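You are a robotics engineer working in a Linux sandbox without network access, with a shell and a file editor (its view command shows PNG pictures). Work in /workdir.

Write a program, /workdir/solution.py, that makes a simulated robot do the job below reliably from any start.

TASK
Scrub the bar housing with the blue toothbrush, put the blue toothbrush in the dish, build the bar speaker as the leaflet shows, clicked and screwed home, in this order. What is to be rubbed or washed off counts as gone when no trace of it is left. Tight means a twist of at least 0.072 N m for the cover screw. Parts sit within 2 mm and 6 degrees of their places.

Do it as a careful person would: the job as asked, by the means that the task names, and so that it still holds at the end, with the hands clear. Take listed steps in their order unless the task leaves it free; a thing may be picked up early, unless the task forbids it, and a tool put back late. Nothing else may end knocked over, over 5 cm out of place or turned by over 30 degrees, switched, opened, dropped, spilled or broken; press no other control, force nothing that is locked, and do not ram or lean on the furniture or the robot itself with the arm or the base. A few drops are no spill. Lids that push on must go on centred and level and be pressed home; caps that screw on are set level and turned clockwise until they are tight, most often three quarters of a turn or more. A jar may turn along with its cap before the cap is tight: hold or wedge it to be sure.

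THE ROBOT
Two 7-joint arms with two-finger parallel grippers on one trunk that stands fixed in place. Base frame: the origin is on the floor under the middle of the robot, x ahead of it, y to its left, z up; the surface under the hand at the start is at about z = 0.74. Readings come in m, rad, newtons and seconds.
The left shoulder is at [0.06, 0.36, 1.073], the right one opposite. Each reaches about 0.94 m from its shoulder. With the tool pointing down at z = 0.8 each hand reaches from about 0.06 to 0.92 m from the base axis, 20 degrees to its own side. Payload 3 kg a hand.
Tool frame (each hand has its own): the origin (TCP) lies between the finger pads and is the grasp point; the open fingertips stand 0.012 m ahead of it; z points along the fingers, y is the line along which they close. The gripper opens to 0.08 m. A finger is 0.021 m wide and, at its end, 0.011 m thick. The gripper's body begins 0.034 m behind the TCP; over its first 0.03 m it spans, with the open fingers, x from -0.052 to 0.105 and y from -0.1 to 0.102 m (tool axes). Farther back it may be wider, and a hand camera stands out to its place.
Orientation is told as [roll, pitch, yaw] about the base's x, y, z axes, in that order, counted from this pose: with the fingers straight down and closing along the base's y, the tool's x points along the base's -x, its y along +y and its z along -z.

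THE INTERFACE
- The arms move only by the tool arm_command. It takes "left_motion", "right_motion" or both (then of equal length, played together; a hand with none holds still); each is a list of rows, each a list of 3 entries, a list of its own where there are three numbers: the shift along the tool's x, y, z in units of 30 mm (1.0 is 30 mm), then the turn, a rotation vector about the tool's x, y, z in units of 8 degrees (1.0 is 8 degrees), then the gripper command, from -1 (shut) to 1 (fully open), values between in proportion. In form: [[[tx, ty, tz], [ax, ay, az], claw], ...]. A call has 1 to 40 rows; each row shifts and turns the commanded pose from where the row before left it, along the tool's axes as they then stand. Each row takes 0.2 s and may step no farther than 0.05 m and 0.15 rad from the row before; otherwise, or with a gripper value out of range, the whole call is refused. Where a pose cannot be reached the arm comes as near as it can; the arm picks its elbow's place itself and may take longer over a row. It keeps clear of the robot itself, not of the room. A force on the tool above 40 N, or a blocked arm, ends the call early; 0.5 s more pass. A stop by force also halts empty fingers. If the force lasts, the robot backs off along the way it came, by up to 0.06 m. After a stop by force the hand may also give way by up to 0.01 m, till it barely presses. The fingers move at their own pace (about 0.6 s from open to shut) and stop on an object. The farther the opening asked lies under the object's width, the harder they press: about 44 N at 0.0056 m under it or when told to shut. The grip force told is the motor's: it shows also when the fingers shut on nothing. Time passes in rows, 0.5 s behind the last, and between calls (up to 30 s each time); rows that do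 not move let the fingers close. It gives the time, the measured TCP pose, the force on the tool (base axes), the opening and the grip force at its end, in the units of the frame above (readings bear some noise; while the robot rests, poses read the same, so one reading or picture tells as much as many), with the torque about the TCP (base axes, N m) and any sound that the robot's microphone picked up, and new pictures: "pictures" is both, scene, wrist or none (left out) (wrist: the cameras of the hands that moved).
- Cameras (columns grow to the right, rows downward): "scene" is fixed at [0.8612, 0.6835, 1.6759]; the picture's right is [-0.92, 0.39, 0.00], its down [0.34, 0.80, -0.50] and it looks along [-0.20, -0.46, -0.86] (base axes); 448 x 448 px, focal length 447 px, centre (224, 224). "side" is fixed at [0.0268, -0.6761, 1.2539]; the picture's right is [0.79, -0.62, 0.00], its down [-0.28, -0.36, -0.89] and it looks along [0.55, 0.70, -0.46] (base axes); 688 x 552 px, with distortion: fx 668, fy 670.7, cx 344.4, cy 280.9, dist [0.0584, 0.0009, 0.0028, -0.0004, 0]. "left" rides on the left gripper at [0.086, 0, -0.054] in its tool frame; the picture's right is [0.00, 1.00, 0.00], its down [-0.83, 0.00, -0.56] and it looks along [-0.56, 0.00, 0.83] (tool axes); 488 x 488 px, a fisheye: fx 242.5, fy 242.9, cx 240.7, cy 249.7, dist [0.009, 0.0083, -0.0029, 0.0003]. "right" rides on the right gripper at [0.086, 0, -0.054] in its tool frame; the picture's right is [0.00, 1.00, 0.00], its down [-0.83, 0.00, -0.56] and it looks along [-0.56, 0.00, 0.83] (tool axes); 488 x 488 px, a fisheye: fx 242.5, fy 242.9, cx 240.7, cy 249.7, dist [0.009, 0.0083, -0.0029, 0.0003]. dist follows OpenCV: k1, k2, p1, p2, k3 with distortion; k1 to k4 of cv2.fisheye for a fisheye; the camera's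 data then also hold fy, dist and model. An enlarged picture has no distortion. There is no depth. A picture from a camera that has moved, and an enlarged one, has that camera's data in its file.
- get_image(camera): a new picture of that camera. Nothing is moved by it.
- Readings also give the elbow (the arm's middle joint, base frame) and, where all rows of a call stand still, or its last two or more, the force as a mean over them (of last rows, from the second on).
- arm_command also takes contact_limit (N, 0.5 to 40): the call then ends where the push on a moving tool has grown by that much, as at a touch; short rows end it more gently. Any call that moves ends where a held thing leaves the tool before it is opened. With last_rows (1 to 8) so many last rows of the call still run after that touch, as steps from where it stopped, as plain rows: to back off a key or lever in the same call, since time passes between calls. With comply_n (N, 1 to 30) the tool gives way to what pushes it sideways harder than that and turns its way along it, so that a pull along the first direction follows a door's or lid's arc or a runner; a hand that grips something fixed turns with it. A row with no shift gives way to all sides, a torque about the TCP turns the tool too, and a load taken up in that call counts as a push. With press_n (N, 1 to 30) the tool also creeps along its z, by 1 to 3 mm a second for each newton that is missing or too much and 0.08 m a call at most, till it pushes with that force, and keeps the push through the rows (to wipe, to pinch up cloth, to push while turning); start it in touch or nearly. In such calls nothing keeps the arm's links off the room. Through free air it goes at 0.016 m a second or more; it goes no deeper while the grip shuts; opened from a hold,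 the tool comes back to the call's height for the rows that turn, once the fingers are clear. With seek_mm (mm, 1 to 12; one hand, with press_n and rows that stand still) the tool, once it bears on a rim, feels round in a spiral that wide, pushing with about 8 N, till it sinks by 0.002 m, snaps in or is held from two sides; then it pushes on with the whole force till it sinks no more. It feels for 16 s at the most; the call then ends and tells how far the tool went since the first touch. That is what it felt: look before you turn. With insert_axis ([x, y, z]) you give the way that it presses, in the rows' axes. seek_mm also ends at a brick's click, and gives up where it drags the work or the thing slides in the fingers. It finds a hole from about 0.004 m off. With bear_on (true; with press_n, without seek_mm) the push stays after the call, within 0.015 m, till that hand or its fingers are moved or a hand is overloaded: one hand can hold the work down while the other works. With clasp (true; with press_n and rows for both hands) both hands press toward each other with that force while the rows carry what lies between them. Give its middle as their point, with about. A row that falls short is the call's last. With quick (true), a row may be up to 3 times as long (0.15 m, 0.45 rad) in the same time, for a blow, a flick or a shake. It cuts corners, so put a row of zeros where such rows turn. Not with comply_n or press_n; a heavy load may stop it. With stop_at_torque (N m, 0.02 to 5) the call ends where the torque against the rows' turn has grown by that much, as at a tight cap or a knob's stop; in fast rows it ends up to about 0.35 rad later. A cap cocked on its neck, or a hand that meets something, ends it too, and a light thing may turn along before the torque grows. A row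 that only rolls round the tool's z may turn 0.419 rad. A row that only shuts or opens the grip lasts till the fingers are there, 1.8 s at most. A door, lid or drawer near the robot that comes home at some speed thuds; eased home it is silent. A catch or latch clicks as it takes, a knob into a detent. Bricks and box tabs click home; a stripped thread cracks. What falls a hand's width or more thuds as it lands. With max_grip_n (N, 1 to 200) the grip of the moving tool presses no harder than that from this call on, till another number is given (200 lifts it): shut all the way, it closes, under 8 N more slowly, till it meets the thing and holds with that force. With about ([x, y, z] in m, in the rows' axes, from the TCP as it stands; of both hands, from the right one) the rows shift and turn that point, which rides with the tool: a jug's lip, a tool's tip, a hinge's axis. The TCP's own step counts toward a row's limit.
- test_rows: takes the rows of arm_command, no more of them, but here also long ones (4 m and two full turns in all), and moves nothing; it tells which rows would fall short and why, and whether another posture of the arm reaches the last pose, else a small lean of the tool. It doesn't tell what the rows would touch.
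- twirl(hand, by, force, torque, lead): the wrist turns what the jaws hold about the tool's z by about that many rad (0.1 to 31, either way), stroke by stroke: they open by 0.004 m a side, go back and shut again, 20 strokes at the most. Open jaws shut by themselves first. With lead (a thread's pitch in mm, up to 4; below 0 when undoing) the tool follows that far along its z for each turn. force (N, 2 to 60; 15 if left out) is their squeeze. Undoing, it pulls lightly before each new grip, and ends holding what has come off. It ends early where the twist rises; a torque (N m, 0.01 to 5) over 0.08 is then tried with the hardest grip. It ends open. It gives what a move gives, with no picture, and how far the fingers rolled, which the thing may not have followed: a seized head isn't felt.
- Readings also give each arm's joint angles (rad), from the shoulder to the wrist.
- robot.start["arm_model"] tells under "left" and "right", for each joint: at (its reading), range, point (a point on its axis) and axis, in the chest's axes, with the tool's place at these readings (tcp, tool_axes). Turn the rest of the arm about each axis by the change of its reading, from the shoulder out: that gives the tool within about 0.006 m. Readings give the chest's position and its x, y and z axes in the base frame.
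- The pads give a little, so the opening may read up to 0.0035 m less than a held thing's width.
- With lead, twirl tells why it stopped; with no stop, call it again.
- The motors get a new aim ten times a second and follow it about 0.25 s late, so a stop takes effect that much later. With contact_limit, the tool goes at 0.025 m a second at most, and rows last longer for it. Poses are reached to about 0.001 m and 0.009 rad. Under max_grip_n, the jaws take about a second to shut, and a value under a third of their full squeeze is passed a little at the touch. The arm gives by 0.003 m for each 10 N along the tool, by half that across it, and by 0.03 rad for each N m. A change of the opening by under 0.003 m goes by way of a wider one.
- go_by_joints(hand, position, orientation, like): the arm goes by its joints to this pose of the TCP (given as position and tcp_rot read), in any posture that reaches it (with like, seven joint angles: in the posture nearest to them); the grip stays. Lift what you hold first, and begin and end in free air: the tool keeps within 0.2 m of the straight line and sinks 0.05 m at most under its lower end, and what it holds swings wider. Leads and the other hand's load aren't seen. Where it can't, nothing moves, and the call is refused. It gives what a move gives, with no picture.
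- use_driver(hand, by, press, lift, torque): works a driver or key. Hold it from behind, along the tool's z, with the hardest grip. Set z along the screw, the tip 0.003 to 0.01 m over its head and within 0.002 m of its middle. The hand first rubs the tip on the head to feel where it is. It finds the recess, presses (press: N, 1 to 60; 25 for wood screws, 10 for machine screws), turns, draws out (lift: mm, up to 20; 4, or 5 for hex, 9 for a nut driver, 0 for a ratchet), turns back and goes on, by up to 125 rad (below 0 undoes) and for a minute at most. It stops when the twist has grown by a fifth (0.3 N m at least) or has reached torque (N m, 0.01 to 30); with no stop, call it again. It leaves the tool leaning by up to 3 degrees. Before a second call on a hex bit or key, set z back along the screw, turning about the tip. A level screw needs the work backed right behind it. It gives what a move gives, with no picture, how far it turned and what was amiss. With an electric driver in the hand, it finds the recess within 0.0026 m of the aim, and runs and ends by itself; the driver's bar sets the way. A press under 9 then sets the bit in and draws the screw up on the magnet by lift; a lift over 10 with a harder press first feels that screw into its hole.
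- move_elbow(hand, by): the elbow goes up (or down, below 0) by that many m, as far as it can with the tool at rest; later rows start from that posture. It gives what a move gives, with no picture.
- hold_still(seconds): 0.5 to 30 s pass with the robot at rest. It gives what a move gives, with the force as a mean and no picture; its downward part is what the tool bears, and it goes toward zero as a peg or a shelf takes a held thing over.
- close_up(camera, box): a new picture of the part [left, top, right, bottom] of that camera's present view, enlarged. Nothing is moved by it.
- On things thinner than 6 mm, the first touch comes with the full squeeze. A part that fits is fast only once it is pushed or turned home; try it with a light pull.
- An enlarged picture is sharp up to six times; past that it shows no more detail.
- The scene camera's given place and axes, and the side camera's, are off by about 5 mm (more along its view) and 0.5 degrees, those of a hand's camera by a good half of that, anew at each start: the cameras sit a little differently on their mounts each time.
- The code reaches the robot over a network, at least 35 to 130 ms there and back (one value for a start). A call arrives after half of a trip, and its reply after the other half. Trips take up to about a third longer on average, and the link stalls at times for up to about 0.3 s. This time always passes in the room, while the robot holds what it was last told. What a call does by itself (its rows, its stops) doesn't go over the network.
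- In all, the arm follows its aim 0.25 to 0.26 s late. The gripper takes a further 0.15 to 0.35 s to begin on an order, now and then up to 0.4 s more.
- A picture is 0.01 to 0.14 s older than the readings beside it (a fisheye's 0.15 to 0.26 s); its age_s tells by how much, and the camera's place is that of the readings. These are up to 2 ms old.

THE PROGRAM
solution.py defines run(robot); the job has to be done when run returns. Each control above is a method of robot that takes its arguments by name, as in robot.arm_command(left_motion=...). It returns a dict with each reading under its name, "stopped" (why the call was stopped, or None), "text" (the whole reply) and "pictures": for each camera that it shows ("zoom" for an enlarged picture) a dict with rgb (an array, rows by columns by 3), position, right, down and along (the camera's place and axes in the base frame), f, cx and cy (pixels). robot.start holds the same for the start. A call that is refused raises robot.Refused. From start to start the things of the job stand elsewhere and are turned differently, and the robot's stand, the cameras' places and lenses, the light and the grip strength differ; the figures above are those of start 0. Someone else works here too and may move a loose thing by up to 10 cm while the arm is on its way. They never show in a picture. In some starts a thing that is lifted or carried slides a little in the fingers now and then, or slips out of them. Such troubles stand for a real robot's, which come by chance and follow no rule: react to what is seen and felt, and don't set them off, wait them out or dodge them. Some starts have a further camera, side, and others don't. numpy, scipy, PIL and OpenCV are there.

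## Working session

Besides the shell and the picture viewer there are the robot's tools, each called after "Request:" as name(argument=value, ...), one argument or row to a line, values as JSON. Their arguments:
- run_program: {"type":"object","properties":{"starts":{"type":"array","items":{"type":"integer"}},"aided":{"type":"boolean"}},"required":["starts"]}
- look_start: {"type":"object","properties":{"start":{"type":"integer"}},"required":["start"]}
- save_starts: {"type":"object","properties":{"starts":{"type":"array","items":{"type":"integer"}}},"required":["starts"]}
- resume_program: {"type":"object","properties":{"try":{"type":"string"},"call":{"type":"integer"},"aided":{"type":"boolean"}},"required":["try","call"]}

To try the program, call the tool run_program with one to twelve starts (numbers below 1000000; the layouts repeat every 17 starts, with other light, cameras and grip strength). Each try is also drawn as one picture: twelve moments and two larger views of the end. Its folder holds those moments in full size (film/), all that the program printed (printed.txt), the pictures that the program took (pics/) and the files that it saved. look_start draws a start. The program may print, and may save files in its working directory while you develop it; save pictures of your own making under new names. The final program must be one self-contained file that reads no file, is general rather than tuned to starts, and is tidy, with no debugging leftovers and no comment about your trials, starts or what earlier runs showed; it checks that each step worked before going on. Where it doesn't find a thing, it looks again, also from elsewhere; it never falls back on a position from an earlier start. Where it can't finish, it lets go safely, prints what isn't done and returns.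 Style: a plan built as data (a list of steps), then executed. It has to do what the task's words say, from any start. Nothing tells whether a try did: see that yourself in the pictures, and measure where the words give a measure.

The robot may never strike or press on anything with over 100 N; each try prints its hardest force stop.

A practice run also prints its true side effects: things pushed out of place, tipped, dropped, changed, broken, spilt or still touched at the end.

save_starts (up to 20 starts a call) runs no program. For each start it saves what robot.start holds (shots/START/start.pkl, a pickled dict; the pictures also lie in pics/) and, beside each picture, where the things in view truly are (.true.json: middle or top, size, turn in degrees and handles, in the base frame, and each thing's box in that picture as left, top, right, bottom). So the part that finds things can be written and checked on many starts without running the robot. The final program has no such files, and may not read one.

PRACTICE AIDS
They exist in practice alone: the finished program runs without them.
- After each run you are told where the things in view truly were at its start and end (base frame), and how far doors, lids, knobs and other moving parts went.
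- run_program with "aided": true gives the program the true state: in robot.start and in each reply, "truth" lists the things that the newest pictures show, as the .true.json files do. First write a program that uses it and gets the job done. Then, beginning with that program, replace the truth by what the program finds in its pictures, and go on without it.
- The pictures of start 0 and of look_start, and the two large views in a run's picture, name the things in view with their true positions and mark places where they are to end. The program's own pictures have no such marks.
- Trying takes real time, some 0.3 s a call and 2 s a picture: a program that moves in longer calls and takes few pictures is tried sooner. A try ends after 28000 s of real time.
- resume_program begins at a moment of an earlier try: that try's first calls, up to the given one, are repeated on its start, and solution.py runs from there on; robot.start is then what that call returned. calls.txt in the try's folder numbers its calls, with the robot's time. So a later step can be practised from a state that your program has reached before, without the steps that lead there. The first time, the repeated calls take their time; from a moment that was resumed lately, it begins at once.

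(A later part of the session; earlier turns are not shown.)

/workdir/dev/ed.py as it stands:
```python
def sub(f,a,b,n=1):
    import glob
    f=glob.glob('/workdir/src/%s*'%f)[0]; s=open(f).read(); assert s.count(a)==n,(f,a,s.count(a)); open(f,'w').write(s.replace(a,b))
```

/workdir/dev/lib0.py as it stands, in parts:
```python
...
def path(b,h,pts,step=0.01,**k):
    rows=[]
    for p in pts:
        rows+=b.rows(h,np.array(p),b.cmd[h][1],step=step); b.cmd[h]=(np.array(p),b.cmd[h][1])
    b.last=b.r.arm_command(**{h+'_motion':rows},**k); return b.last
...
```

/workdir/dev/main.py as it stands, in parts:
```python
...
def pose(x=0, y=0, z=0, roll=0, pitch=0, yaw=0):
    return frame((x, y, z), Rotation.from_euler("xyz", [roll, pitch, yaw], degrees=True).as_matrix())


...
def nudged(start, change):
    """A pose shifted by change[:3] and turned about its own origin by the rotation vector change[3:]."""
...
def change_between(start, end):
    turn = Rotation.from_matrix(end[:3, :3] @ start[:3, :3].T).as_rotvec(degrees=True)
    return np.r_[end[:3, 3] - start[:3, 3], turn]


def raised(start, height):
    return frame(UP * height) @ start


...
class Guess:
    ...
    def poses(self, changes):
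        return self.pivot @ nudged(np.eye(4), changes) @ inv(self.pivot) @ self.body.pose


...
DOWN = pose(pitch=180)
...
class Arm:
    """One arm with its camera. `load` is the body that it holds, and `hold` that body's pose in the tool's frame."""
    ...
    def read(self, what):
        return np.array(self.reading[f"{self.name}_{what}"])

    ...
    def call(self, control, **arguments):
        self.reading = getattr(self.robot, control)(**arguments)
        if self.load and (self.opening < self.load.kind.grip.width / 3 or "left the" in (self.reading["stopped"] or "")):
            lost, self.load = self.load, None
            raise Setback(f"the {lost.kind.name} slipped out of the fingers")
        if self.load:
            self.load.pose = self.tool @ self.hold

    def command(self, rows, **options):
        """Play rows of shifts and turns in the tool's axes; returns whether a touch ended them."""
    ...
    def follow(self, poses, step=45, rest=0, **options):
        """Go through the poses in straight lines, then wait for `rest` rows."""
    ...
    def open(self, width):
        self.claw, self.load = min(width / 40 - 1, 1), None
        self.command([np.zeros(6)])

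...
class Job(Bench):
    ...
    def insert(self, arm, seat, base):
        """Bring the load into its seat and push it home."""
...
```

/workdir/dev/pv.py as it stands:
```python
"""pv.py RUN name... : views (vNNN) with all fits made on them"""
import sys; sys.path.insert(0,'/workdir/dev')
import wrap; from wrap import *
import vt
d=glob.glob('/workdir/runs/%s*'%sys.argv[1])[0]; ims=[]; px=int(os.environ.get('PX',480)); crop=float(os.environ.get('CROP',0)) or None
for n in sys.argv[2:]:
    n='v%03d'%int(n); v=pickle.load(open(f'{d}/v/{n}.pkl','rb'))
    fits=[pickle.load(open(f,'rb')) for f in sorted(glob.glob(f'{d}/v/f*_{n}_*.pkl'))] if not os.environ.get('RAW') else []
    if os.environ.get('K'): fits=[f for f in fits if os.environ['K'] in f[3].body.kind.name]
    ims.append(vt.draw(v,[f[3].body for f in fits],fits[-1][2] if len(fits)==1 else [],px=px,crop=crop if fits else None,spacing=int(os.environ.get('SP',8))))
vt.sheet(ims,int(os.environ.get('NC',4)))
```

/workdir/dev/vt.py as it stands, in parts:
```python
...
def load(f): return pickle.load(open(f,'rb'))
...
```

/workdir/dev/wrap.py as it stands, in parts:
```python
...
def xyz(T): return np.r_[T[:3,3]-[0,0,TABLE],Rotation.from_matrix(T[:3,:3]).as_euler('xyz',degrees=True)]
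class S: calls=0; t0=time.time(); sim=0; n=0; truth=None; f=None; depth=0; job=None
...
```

View /tmp/a.png

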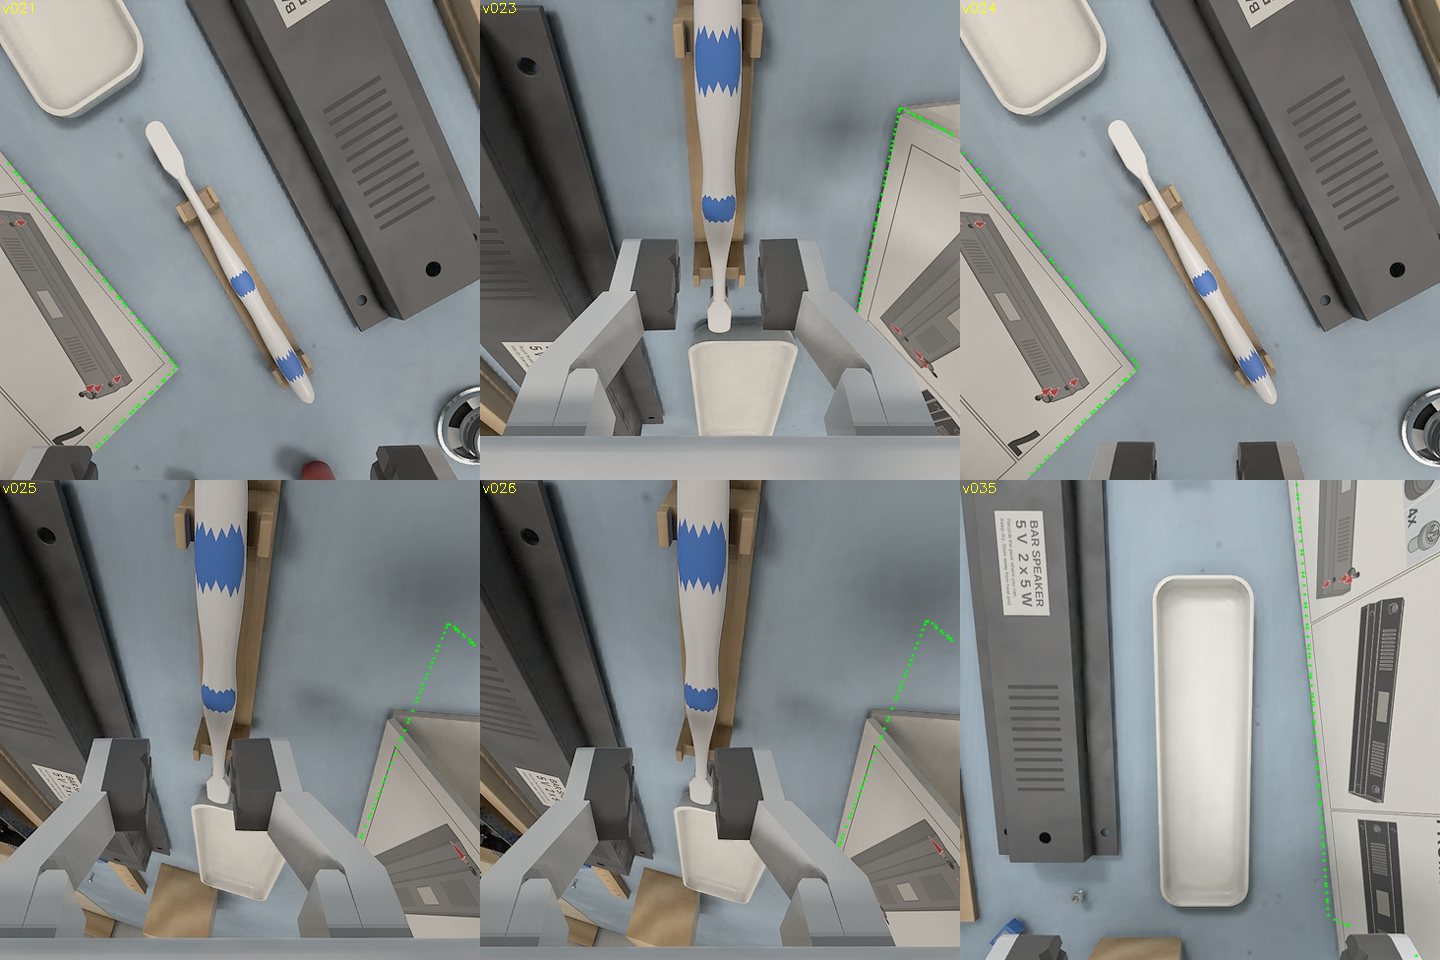

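```bash
cd /workdir
cat > solution.py <<'E'
import sys; sys.path.insert(0,'/workdir/dev')
import wrap,pickle
from wrap import *
def run(robot):
    a=Arm(robot,'right'); out=[]
    a.follow([pose(515,-100,900)@DOWN],rest=3)
    def go(rows,tag,**k):
        a.command(rows,**k); r1=(a.tool,a.read('joint angles'))
        a.call('hold_still',seconds=1.0); out.append((tag,np.sum(rows,0),r1,(a.tool,a.read('joint angles'))))
    go([np.zeros(6)],'z')
    for i in range(4): go([np.zeros(6)],'zero')
    for ax in (0,1):
        for s in (1,-1):
            for i in range(8): go([np.eye(6)[ax]*.3*s],'ax%d'%ax)
    for s in (1,-1):
        for i in range(8): go([np.eye(6)[4]*.15*s],'ry')
    for i in range(4):
        go([np.eye(6)[2]*2]*5,'down',contact_limit=3); go([np.eye(6)[2]*-10],'up')
    for i in range(6): go([np.eye(6)[2]*2],'down1',contact_limit=3)
    pickle.dump(out,open('out.pkl','wb'))
E
```

```text
(no output)
```

Request:
run_program(
  starts=[0],
  aided=true,
)

```text
start 0: the program ran to its end; ended at 164 s after 135 calls; force stops 0; side effects: none; picture: runs/039_start0/film.png
truly, at the start (base frame, m): blue toothbrush middle [0.76, 0.229, 0.758], turned -90.0 degrees; bar housing middle [0.515, 0.07, 0.764], turned -90.0 degrees; bar dish top [0.775, -0.015, 0.744], turned -90.0 degrees; bar cover middle [0.659, 0.106, 0.754], turned -90.0 degrees; driver gasket middle [0.484, 0.463, 0.752], turned -92.0 degrees; bar driver middle [0.666, 0.408, 0.753], turned 30.0 degrees; bass tube middle [0.628, 0.512, 0.755], turned -124.0 degrees; driver gasket middle [0.48, 0.369, 0.752], turned -90.0 degrees; bar driver middle [0.724, 0.572, 0.753], turned 50.0 degrees; bass tube middle [0.783, 0.385, 0.755], turned 30.0 degrees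; bar battery middle [0.553, -0.242, 0.749], turned -18.0 degrees; main board middle [0.446, -0.249, 0.754], turned 166.0 degrees; driver clamp middle [0.423, 0.151, 0.751], turned -94.0 degrees; rubber foot middle [0.526, -0.362, 0.747], turned -3.0 degrees; driver clamp middle [0.887, 0.376, 0.751], turned -130.0 degrees; rubber foot middle [0.481, -0.375, 0.747], turned -113.0 degrees
truly, at the end (base frame, m): blue toothbrush middle [0.76, 0.229, 0.758], turned -90.0 degrees; bar housing middle [0.515, 0.07, 0.764], turned -90.0 degrees; bar dish top [0.775, -0.015, 0.744], turned -90.0 degrees; bar cover middle [0.659, 0.106, 0.754], turned -90.0 degrees; driver gasket middle [0.484, 0.463, 0.752], turned -92.0 degrees; bar driver middle [0.666, 0.408, 0.753], turned 30.0 degrees; bass tube middle [0.628, 0.512, 0.755], turned -124.0 degrees; driver gasket middle [0.48, 0.369, 0.752], turned -90.0 degrees; bar driver middle [0.724, 0.572, 0.753], turned 50.0 degrees; bass tube middle [0.783, 0.385, 0.755], turned 30.0 degrees; bar battery middle [0.553, -0.242, 0.749], turned -18.0 degrees; main board middle [0.446, -0.249, 0.754], turned 166.0 degrees; driver clamp middle [0.423, 0.151, 0.751], turned -94.0 degrees; rubber foot middle [0.526, -0.362, 0.747], turned -3.0 degrees; driver clamp middle [0.887, 0.376, 0.751], turned -130.0 degrees; rubber foot middle [0.481, -0.375, 0.747], turned -113.0 degrees
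```

```bash
cd /workdir; cat > /tmp/t4.py <<'E'
import sys; sys.path.insert(0,'/workdir/dev')
import wrap; from wrap import *
np.set_printoptions(precision=2)
out=pickle.load(open(sorted(glob.glob('/workdir/runs/*/out.pkl'))[-1],'rb'))
C=out[0][3][0]; q0=out[0][3][1]
for tag,row,r1,r2 in out:
    C=C@nudged(np.eye(4),row)
    print('%-5s'%tag,row[[0,1,2,4]],change_between(C,r1[0]),'rest',change_between(r1[0],r2[0])[:3],((r2[1]-q0)*1000).round().astype(int))
E
python3 /tmp/t4.py | tr -s ' '
```

```text
z [0. 0. 0. 0.] [0. 0. 0. 0. 0. 0.] rest [0. 0. 0.] [0 0 0 0 0 0 0]
zero [0. 0. 0. 0.] [0. 0.1 0. 0. 0. 0. ] rest [ 0. -0.1 0. ] [0 0 0 0 0 0 0]
zero [0. 0. 0. 0.] [0. 0. 0. 0. 0. 0.] rest [0. 0.1 0. ] [0 0 0 0 0 0 0]
zero [0. 0. 0. 0.] [0. 0.1 0. 0. 0. 0. ] rest [0. 0. 0.] [0 0 0 0 0 0 0]
zero [0. 0. 0. 0.] [0. 0. 0. 0. 0. 0.] rest [0. 0. 0.] [0 0 0 0 0 0 0]
ax0 [0.3 0. 0. 0. ] [ 1. -1.1 0.2 0. 0. 0. ] rest [0.1 0. 0.1] [-2 -1 -2 2 2 0 -2]
ax0 [0.3 0. 0. 0. ] [ 1.4 -1.1 0.3 0. 0. 0. ] rest [0. 0. 0.] [-2 -1 -2 2 2 0 -2]
ax0 [0.3 0. 0. 0. ] [ 1.6 -1.1 -0.9 0. 0. 0. ] rest [0. 0. 0.1] [-2 2 -2 2 0 -1 -2]
ax0 [0.3 0. 0. 0. ] [ 1.8 -1.1 -0.8 0. 0. 0. ] rest [0.1 0. 0. ] [-2 2 -2 2 0 -1 -2]
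ax0 [0.3 0. 0. 0. ] [ 1.8 -2.1 0.2 0. 0. 0. ] rest [ 0. 0.1 -0.1] [-4 -3 -2 6 2 0 -4]
ax0 [0.3 0. 0. 0. ] [ 2.1 -2. 0.1 0. 0. 0. ] rest [0. 0. 0.] [-4 -3 -2 6 2 0 -4]
ax0 [0.3 0. 0. 0. ] [ 2.4 -2. 0.1 0. 0. 0. ] rest [0. 0. 0.] [-4 -3 -2 6 2 0 -4]
ax0 [0.3 0. 0. 0. ] [ 2.7 -2. 0.1 0. 0. 0. ] rest [0. 0. 0.] [-4 -3 -2 6 2 0 -4]
ax0 [-0.3 0. 0. 0. ] [ 2.4 -2. 0.1 0. 0. 0. ] rest [0. 0. 0.] [-4 -3 -2 6 2 0 -4]
ax0 [-0.3 0. 0. 0. ] [ 2.1 -2. 0.1 0. 0. 0. ] rest [0. 0. 0.] [-4 -3 -2 6 2 0 -4]
ax0 [-0.3 0. 0. 0. ] [ 1.8 -2. 0.1 0. 0. 0. ] rest [0. 0. 0.] [-4 -3 -2 6 2 0 -4]
ax0 [-0.3 0. 0. 0. ] [ 2.6 -2.6 -0.1 0. 0. 0. ] rest [0. 0.1 0. ] [-4 -1 -2 2 2 0 -5]
ax0 [-0.3 0. 0. 0. ] [ 2.3 -2.5 -0.1 0. 0. 0. ] rest [0. 0. 0.] [-4 -1 -2 2 2 0 -5]
ax0 [-0.3 0. 0. 0. ] [ 2.1 -1.4 0.2 0. 0. 0. ] rest [ 0. 0. -0.1] [-4 0 -2 0 2 2 -4]
ax0 [-0.3 0. 0. 0. ] [ 2.7 -2. -0.8 0. 0. 0. ] rest [ 0. 0. -0.1] [-4 4 -4 -1 0 0 -5]
ax0 [-0.3 0. 0. 0. ] [ 2.4 -2. -0.9 0. 0. 0. ] rest [0. 0. 0.] [-4 4 -4 -1 0 0 -5]
ax1 [0. 0.3 0. 0. ] [ 2.4 -2.3 -0.9 0. 0. 0. ] rest [0. 0. 0.] [-4 4 -4 -1 0 0 -5]
ax1 [0. 0.3 0. 0. ] [ 2. -1.8 -0.5 0. 0. 0. ] rest [ 0.2 -0.1 0.3] [-4 4 -2 -3 0 2 -4]
ax1 [0. 0.3 0. 0. ] [ 2.1 -2.2 -0.2 0. 0. 0. ] rest [0.1 0. 0. ] [-4 4 -2 -3 0 2 -4]
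ax1 [0. 0.3 0. 0. ] [ 2.7 -1.4 -0.1 0. 0. 0. ] rest [-0.1 0. -0.1] [-2 6 -2 -5 0 2 -2]
ax1 [0. 0.3 0. 0. ] [ 2.6 -1.7 -0.2 0. 0. 0. ] rest [0. 0. 0.] [-2 6 -2 -5 0 2 -2]
ax1 [0. 0.3 0. 0. ] [ 2.6 -2. -0.2 0. 0. 0. ] rest [0. 0. 0.] [-2 6 -2 -5 0 2 -2]
ax1 [0. 0.3 0. 0. ] [ 2.9 -1.3 0. 0. 0. 0. ] rest [-0.2 -0.1 -0.1] [ 0 6 -2 -7 0 2 0]
ax1 [0. 0.3 0. 0. ] [ 2.7 -1.7 -0.1 0. 0. 0. ] rest [0. 0. 0.] [-2 6 -2 -7 0 2 0]
ax1 [ 0. -0.3 0. 0. ] [ 2. -2.3 -0.4 0. 0. 0. ] rest [0. 0. 0.1] [-2 4 -2 -3 0 2 -2]
ax1 [ 0. -0.3 0. 0. ] [ 2. -2. -0.3 0. 0. 0. ] rest [0. 0. 0.] [-2 4 -2 -3 0 2 -2]
ax1 [ 0. -0.3 0. 0. ] [ 2. -1.7 -0.3 0. 0. 0. ] rest [0. 0. 0.] [-2 4 -2 -3 0 2 -2]
ax1 [ 0. -0.3 0. 0. ] [ 2. -1.4 -0.3 0. 0. 0. ] rest [0. 0. 0.] [-2 4 -2 -3 0 2 -2]
ax1 [ 0. -0.3 0. 0. ] [ 2.7 -2.7 0.6 0. 0. 0. ] rest [0. 0. 0.] [-4 2 -2 -3 2 4 -5]
ax1 [ 0. -0.3 0. 0. ] [ 2.7 -2.4 0.6 0. 0. 0. ] rest [0. 0.1 0. ] [-4 2 -2 -3 2 4 -5]
ax1 [ 0. -0.3 0. 0. ] [ 2.7 -2.1 0.6 0. 0. 0. ] rest [0. 0. 0.] [-4 2 -2 -3 2 4 -5]
ax1 [ 0. -0.3 0. 0. ] [ 2.4 -2.4 -0.2 0. 0. 0. ] rest [-0.1 0.3 0.2] [-4 2 -4 -1 2 2 -5]
ry [0. 0. 0. 0.15] [ 2.3 -2.1 0. 0. -0.15 0. ] rest [0. 0. 0.] [-4 2 -4 -1 2 2 -5]
ry [0. 0. 0. 0.15] [ 2.3 -2.1 0. 0. -0.3 0. ] rest [0. 0. 0.] [-4 2 -4 -1 2 2 -5]
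ry [0. 0. 0. 0.15] [ 2.4 -2.1 0.1 0.23 0.01 -0. ] rest [ 0. 0. -0.1] [ -7 4 0 -5 12 9 -16]
ry [0. 0. 0. 0.15] [ 2.4 -2.1 0. 0.23 -0.14 -0. ] rest [0. 0. 0.] [ -7 4 0 -5 12 9 -16]
ry [0. 0. 0. 0.15] [ 2.4 -2.1 0. 0.23 -0.29 -0. ] rest [0. 0. 0.] [ -7 4 0 -5 12 9 -16]
ry [0. 0. 0. 0.15] [ 1.9 -2.9 0.3 0.11 -0.1 0.06] rest [ 0.3 0.4 -0.2] [ -9 6 0 -10 14 19 -17]
ry [0. 0. 0. 0.15] [ 2.2 -2.4 0.1 0. -0.13 0.06] rest [0. 0. 0.] [ -9 6 0 -10 14 19 -17]
ry [0. 0. 0. 0.15] [ 2.8 -1.5 0.1 0. -0.28 0.06] rest [-0.1 0. -0.1] [ -7 7 0 -14 12 19 -16]
ry [ 0. 0. 0. -0.15] [ 2.7 -1.5 0. 0. -0.13 0.06] rest [0. 0. 0.] [ -7 7 0 -14 12 19 -16]
ry [ 0. 0. 0. -0.15] [ 2.7 -1.5 0. -0. 0.02 0.06] rest [0. 0. 0.] [ -7 7 0 -14 12 19 -16]
ry [ 0. 0. 0. -0.15] [ 2.7 -1.5 0. -0. 0.17 0.06] rest [0. 0. 0.] [ -7 7 0 -14 12 19 -16]
ry [ 0. 0. 0. -0.15] [ 2.7 -1.5 0. -0. 0.32 0.06] rest [0. 0. 0.] [ -7 7 0 -14 12 19 -16]
ry [ 0. 0. 0. -0.15] [ 2.6 -1.6 0. -0.23 -0.05 0. ] rest [0. 0.1 0. ] [-4 6 -2 -8 2 13 -7]
ry [ 0. 0. 0. -0.15] [ 2.6 -1.5 0. -0.11 0.1 0. ] rest [0. 0. 0.1] [-4 6 -2 -8 2 13 -7]
ry [ 0. 0. 0. -0.15] [ 2.2 -2.5 0. -0.23 0.25 0. ] rest [0. 0. 0.1] [-6 4 -2 -7 4 13 -9]
ry [ 0. 0. 0. -0.15] [ 2.2 -2.5 -0.1 0. -0. 0. ] rest [-0.1 -0.1 0. ] [-6 0 -4 0 2 0 -7]
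down [ 0. 0. 10. 0.] [ 2. -2.1 -0.7 0. -0. 0. ] rest [0.1 0. 0.2] [ -2 23 -5 2 -7 -24 0]
up [ 0. 0. -10. 0.] [ 2.2 -2.5 -0.9 0. -0. 0. ] rest [ 0. 0. -0.2] [-4 4 -4 0 0 -1 -5]
down [ 0. 0. 10. 0.] [ 3. -2.5 -0.5 0. -0. 0. ] rest [0.1 0. 0.3] [ -4 25 -7 -1 -7 -22 -2]
up [ 0. 0. -10. 0.] [ 2.2 -2. 0. 0. -0. 0. ] rest [0. 0.1 0.1] [-4 2 -2 -1 2 0 -5]
down [ 0. 0. 10. 0.] [ 2. -2.6 -0.7 0. -0. 0. ] rest [0.1 0. 0.2] [ -4 23 -5 2 -7 -24 0]
up [ 0. 0. -10. 0.] [ 1.9 -2.6 -0.8 0. -0. 0. ] rest [0.1 0.1 0. ] [-6 2 -4 0 0 -1 -7]
down [ 0. 0. 10. 0.] [ 2.5 -2. -0.3 0. -0. 0. ] rest [0.1 0. 0.2] [ -2 23 -5 0 -7 -22 0]
up [ 0. 0. -10. 0.] [ 1.3 -1.6 -0.1 0. -0. 0. ] rest [0.1 0.1 0.1] [-4 0 -2 0 2 0 -4]
down1 [0. 0. 2. 0.] [ 1.5 -1.6 0.7 0. -0. 0. ] rest [ 0.1 0. -0.1] [-4 4 -2 0 0 -3 -4]
down1 [0. 0. 2. 0.] [ 1.8 -2.4 0.3 0. -0. 0. ] rest [-0.2 0. 0. ] [-4 7 -4 2 -2 -8 -4]
down1 [0. 0. 2. 0.] [ 1.5 -2.5 0.2 0. -0. 0. ] rest [ 0. -0.1 0.1] [ -4 13 -4 4 -3 -14 -4]
down1 [0. 0. 2. 0.] [ 2.7 -2.9 0.2 0. -0. 0. ] rest [-0.1 0.1 0.1] [ -4 18 -5 2 -5 -17 -4]
down1 [0. 0. 2. 0.] [ 2.7 -2.2 0.1 0. -0. 0. ] rest [ 0.1 -0.1 0. ] [ -4 23 -5 0 -7 -22 -2]
down1 [0. 0. 2. 0.] [ 2.7 -2.4 0.1 0. -0. 0. ] rest [0.1 0. 0.1] [ -2 28 -7 0 -9 -26 0]
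```

```bash
cd /workdir; cat > solution.py <<'E'
import sys; sys.path.insert(0,'/workdir/dev')
import wrap,pickle
from wrap import *
def run(robot):
    r=Arm(robot,'right'); r.follow([pose(350,-648,1053)@DOWN])
    a=Arm(robot,'left'); out=[]; S.aim=a.tool; rng=np.random.default_rng(1)
    def go(poses,step,tag,rest=0,**k):
        rows=[]
        for here,there in zip([S.aim,*poses],poses):
            change = change_between(here, there); count = int(max(norm(change[:3]) / step, norm(change[3:]) / 8.3)) + 1
            rows += [(change.reshape(2, 3) @ axes).ravel() / count for axes in nudged(here, np.outer(np.arange(count) / count, change))[:, :3, :3]]
        a.command(rows+[np.zeros(6)]*rest,**k); S.aim=poses[-1]; e=change_between(S.aim,a.tool)
        a.call('hold_still',seconds=1.0); out.append((tag,xyz(S.aim@DOWN),e,change_between(S.aim,a.tool)))
    for i in range(12):
        g=pose(rng.uniform(400,700),rng.uniform(0,450),rng.uniform(900,950),0,rng.uniform(-10,20),rng.uniform(-110,70))@DOWN
        if i%2: go([g],45,'fast')
        else:
            c=change_between(g,S.aim); n=max(norm(c[:3])/45,norm(c[3:])/8.3)
            go([nudged(g,c*s/n) for s in (.7,.25,.06,0)],45,'eased')
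        go([raised(g,-10)],2.1,'  down',contact_limit=3)
        go([raised(g,-20)],2.1,'  down',contact_limit=3)
    pickle.dump(out,open('out.pkl','wb'))
E
```

```text
(no output)
```

Request:
run_program(
  starts=[0],
  aided=true,
)

```text
start 0: the program ran to its end; ended at 130 s after 73 calls; force stops 0; side effects: none; picture: runs/040_start0/film.png
truly, at the start (base frame, m): blue toothbrush middle [0.76, 0.229, 0.758], turned -90.0 degrees; bar housing middle [0.515, 0.07, 0.764], turned -90.0 degrees; bar dish top [0.775, -0.015, 0.744], turned -90.0 degrees; bar cover middle [0.659, 0.106, 0.754], turned -90.0 degrees; driver gasket middle [0.484, 0.463, 0.752], turned -92.0 degrees; bar driver middle [0.666, 0.408, 0.753], turned 30.0 degrees; bass tube middle [0.628, 0.512, 0.755], turned -124.0 degrees; driver gasket middle [0.48, 0.369, 0.752], turned -90.0 degrees; bar driver middle [0.724, 0.572, 0.753], turned 50.0 degrees; bass tube middle [0.783, 0.385, 0.755], turned 30.0 degrees; bar battery middle [0.553, -0.242, 0.749], turned -18.0 degrees; main board middle [0.446, -0.249, 0.754], turned 166.0 degrees; driver clamp middle [0.423, 0.151, 0.751], turned -94.0 degrees; rubber foot middle [0.526, -0.362, 0.747], turned -3.0 degrees; driver clamp middle [0.887, 0.376, 0.751], turned -130.0 degrees; rubber foot middle [0.481, -0.375, 0.747], turned -113.0 degrees
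truly, at the end (base frame, m): blue toothbrush middle [0.76, 0.229, 0.758], turned -90.0 degrees; bar housing middle [0.515, 0.07, 0.764], turned -90.0 degrees; bar dish top [0.775, -0.015, 0.744], turned -90.0 degrees; bar cover middle [0.659, 0.106, 0.754], turned -90.0 degrees; driver gasket middle [0.484, 0.463, 0.752], turned -92.0 degrees; bar driver middle [0.666, 0.408, 0.753], turned 30.0 degrees; bass tube middle [0.628, 0.512, 0.755], turned -124.0 degrees; driver gasket middle [0.48, 0.369, 0.752], turned -90.0 degrees; bar driver middle [0.724, 0.572, 0.753], turned 50.0 degrees; bass tube middle [0.783, 0.385, 0.755], turned 30.0 degrees; bar battery middle [0.553, -0.242, 0.749], turned -18.0 degrees; main board middle [0.446, -0.249, 0.754], turned 166.0 degrees; driver clamp middle [0.423, 0.151, 0.751], turned -94.0 degrees; rubber foot middle [0.526, -0.362, 0.747], turned -3.0 degrees; driver clamp middle [0.887, 0.376, 0.751], turned -130.0 degrees; rubber foot middle [0.481, -0.375, 0.747], turned -113.0 degrees
```

```bash
cd /workdir; cat > /tmp/t4.py <<'E'
import pickle,glob,numpy as np
np.set_printoptions(precision=1,suppress=True,linewidth=200)
for tag,p,e1,e2 in pickle.load(open(sorted(glob.glob('/workdir/runs/*/out.pkl'))[-1],'rb')): print(tag,p.round().astype(int) if tag[0]!=' ' else '',e2,'was',e1[:3])
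E
python3 /tmp/t4.py | tr -s ' '
```

```text
eased [554 428 167 0 18 -54] [-1.5 -0.3 -1. -0. 0.1 0.3] was [-1.3 -0.2 -1.3]
 down [-0.8 0.7 -0.5 -0. 0.1 0.3] was [-0.8 0.8 -0.5]
 down [-1.3 0.8 0.7 -0. 0.1 0.3] was [-1.2 0.9 0.7]
fast [ 527 372 180 0 6 -105] [-0.2 0.7 -0.4 -0. -0.1 0.2] was [ 0. 0.5 -0.3]
 down [ 0. -0.4 -0.2 -0. -0.1 0.2] was [ 0. -0.4 -0.4]
 down [ 0. 0.3 -0.7 -0. -0.1 0.2] was [ 0. 0.4 -0.8]
eased [626 242 176 0 14 -55] [-0.9 0.3 0. -0.1 0.1 -0.1] was [-0.9 0.2 -0.4]
 down [-0.1 0. 0.7 -0. 0.1 -0.1] was [-0.1 -0.1 0.7]
 down [-0.3 1.3 0.7 -0. 0.1 -0.1] was [-0.3 1.3 0.4]
fast [536 60 180 0 -4 -63] [ 0.2 -0.8 -1.2 0.2 -0. -0. ] was [-0.1 -1.2 -1.3]
 down [ 0.5 0.1 -0.5 0.2 -0. -0. ] was [ 0.2 0.1 -0.9]
 down [ 0.9 0.1 -0.3 0.2 -0. -0. ] was [ 0.8 0.1 -0.5]
eased [625 126 184 0 19 63] [-0.1 0.3 -0.5 0.2 -0.1 -0. ] was [-0. 0.4 -0.5]
 down [ 0.5 0.5 0.4 0.2 -0.1 -0. ] was [0.5 0.4 0.3]
 down [ 0.2 0.7 0.3 0.2 -0.1 -0. ] was [0.1 0.7 0.1]
fast [617 244 174 0 -5 65] [-0.4 1. -0.1 0.1 -0. -0.1] was [-0.6 1. -0.4]
 down [ 0.1 0.8 -0.8 0.1 -0. -0.1] was [ 0.1 0.8 -0.9]
 down [ 0.3 0.6 -0.3 0.1 -0. -0.1] was [ 0.3 0.6 -0.4]
eased [555 52 191 0 13 0] [ 0.4 -0.2 -0.6 0.2 -0.1 0.1] was [ 0.3 -0.4 -0.8]
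 down [ 1.4 0.6 -0.1 0.2 -0.1 0.1] was [ 1.4 0.7 -0.2]
 down [ 0.9 0.9 -0.1 0.2 -0.1 0.1] was [ 0.8 1. -0.3]
fast [675 18 186 0 4 -99] [ 1.9 -0.6 0.7 0.2 -0.2 -0.1] was [ 2.1 -0.4 0.6]
 down [ 1.8 0.1 0.2 0.2 -0.2 -0.1] was [1.9 0.1 0.1]
 down [ 1.6 0.6 -0.3 0.2 -0.2 -0.1] was [ 1.6 0.6 -0.5]
eased [592 384 190 0 -2 41] [ 0.6 0.8 1. 0. 0.1 -0.4] was [1.2 0.7 1.3]
 down [ 0.8 0.5 0.5 0. 0.1 -0.3] was [0.9 0.5 0.4]
 down [ 0.5 -0.3 -0.2 -0.1 0.1 0.1] was [ 0.5 -0.3 -0.4]
fast [553 230 198 0 -6 38] [ 0.6 0.9 -0.5 0.3 0.1 -0.2] was [ 0.2 0.4 -0.4]
 down [ 0.6 0.7 1.1 0.3 0.1 -0.2] was [0.6 0.8 1. ]
 down [-0.2 0.2 0. 0.3 0.1 -0.2] was [-0.2 0.3 -0.2]
eased [605 354 170 0 14 -76] [ 0.3 -0.8 -0.3 0.1 0.1 -0.1] was [ 0.3 -0.7 -0.2]
 down [ 0.6 0.3 0.4 0.1 0.1 -0.1] was [0.6 0.4 0.2]
 down [ 0.8 -0.1 0.6 0.1 0.1 -0. ] was [ 0.7 -0.1 0.5]
fast [424 385 203 0 16 -25] [ 0.6 -0.6 2.5 -0.2 0.2 -0.1] was [ 0.1 -0.4 2.3]
 down [ 0.9 0. 1.8 -0.2 0.2 -0.1] was [0.7 0.1 1.7]
 down [ 0.9 -1. 1.4 -0.2 0.2 -0.1] was [ 0.8 -1. 1.2]
```

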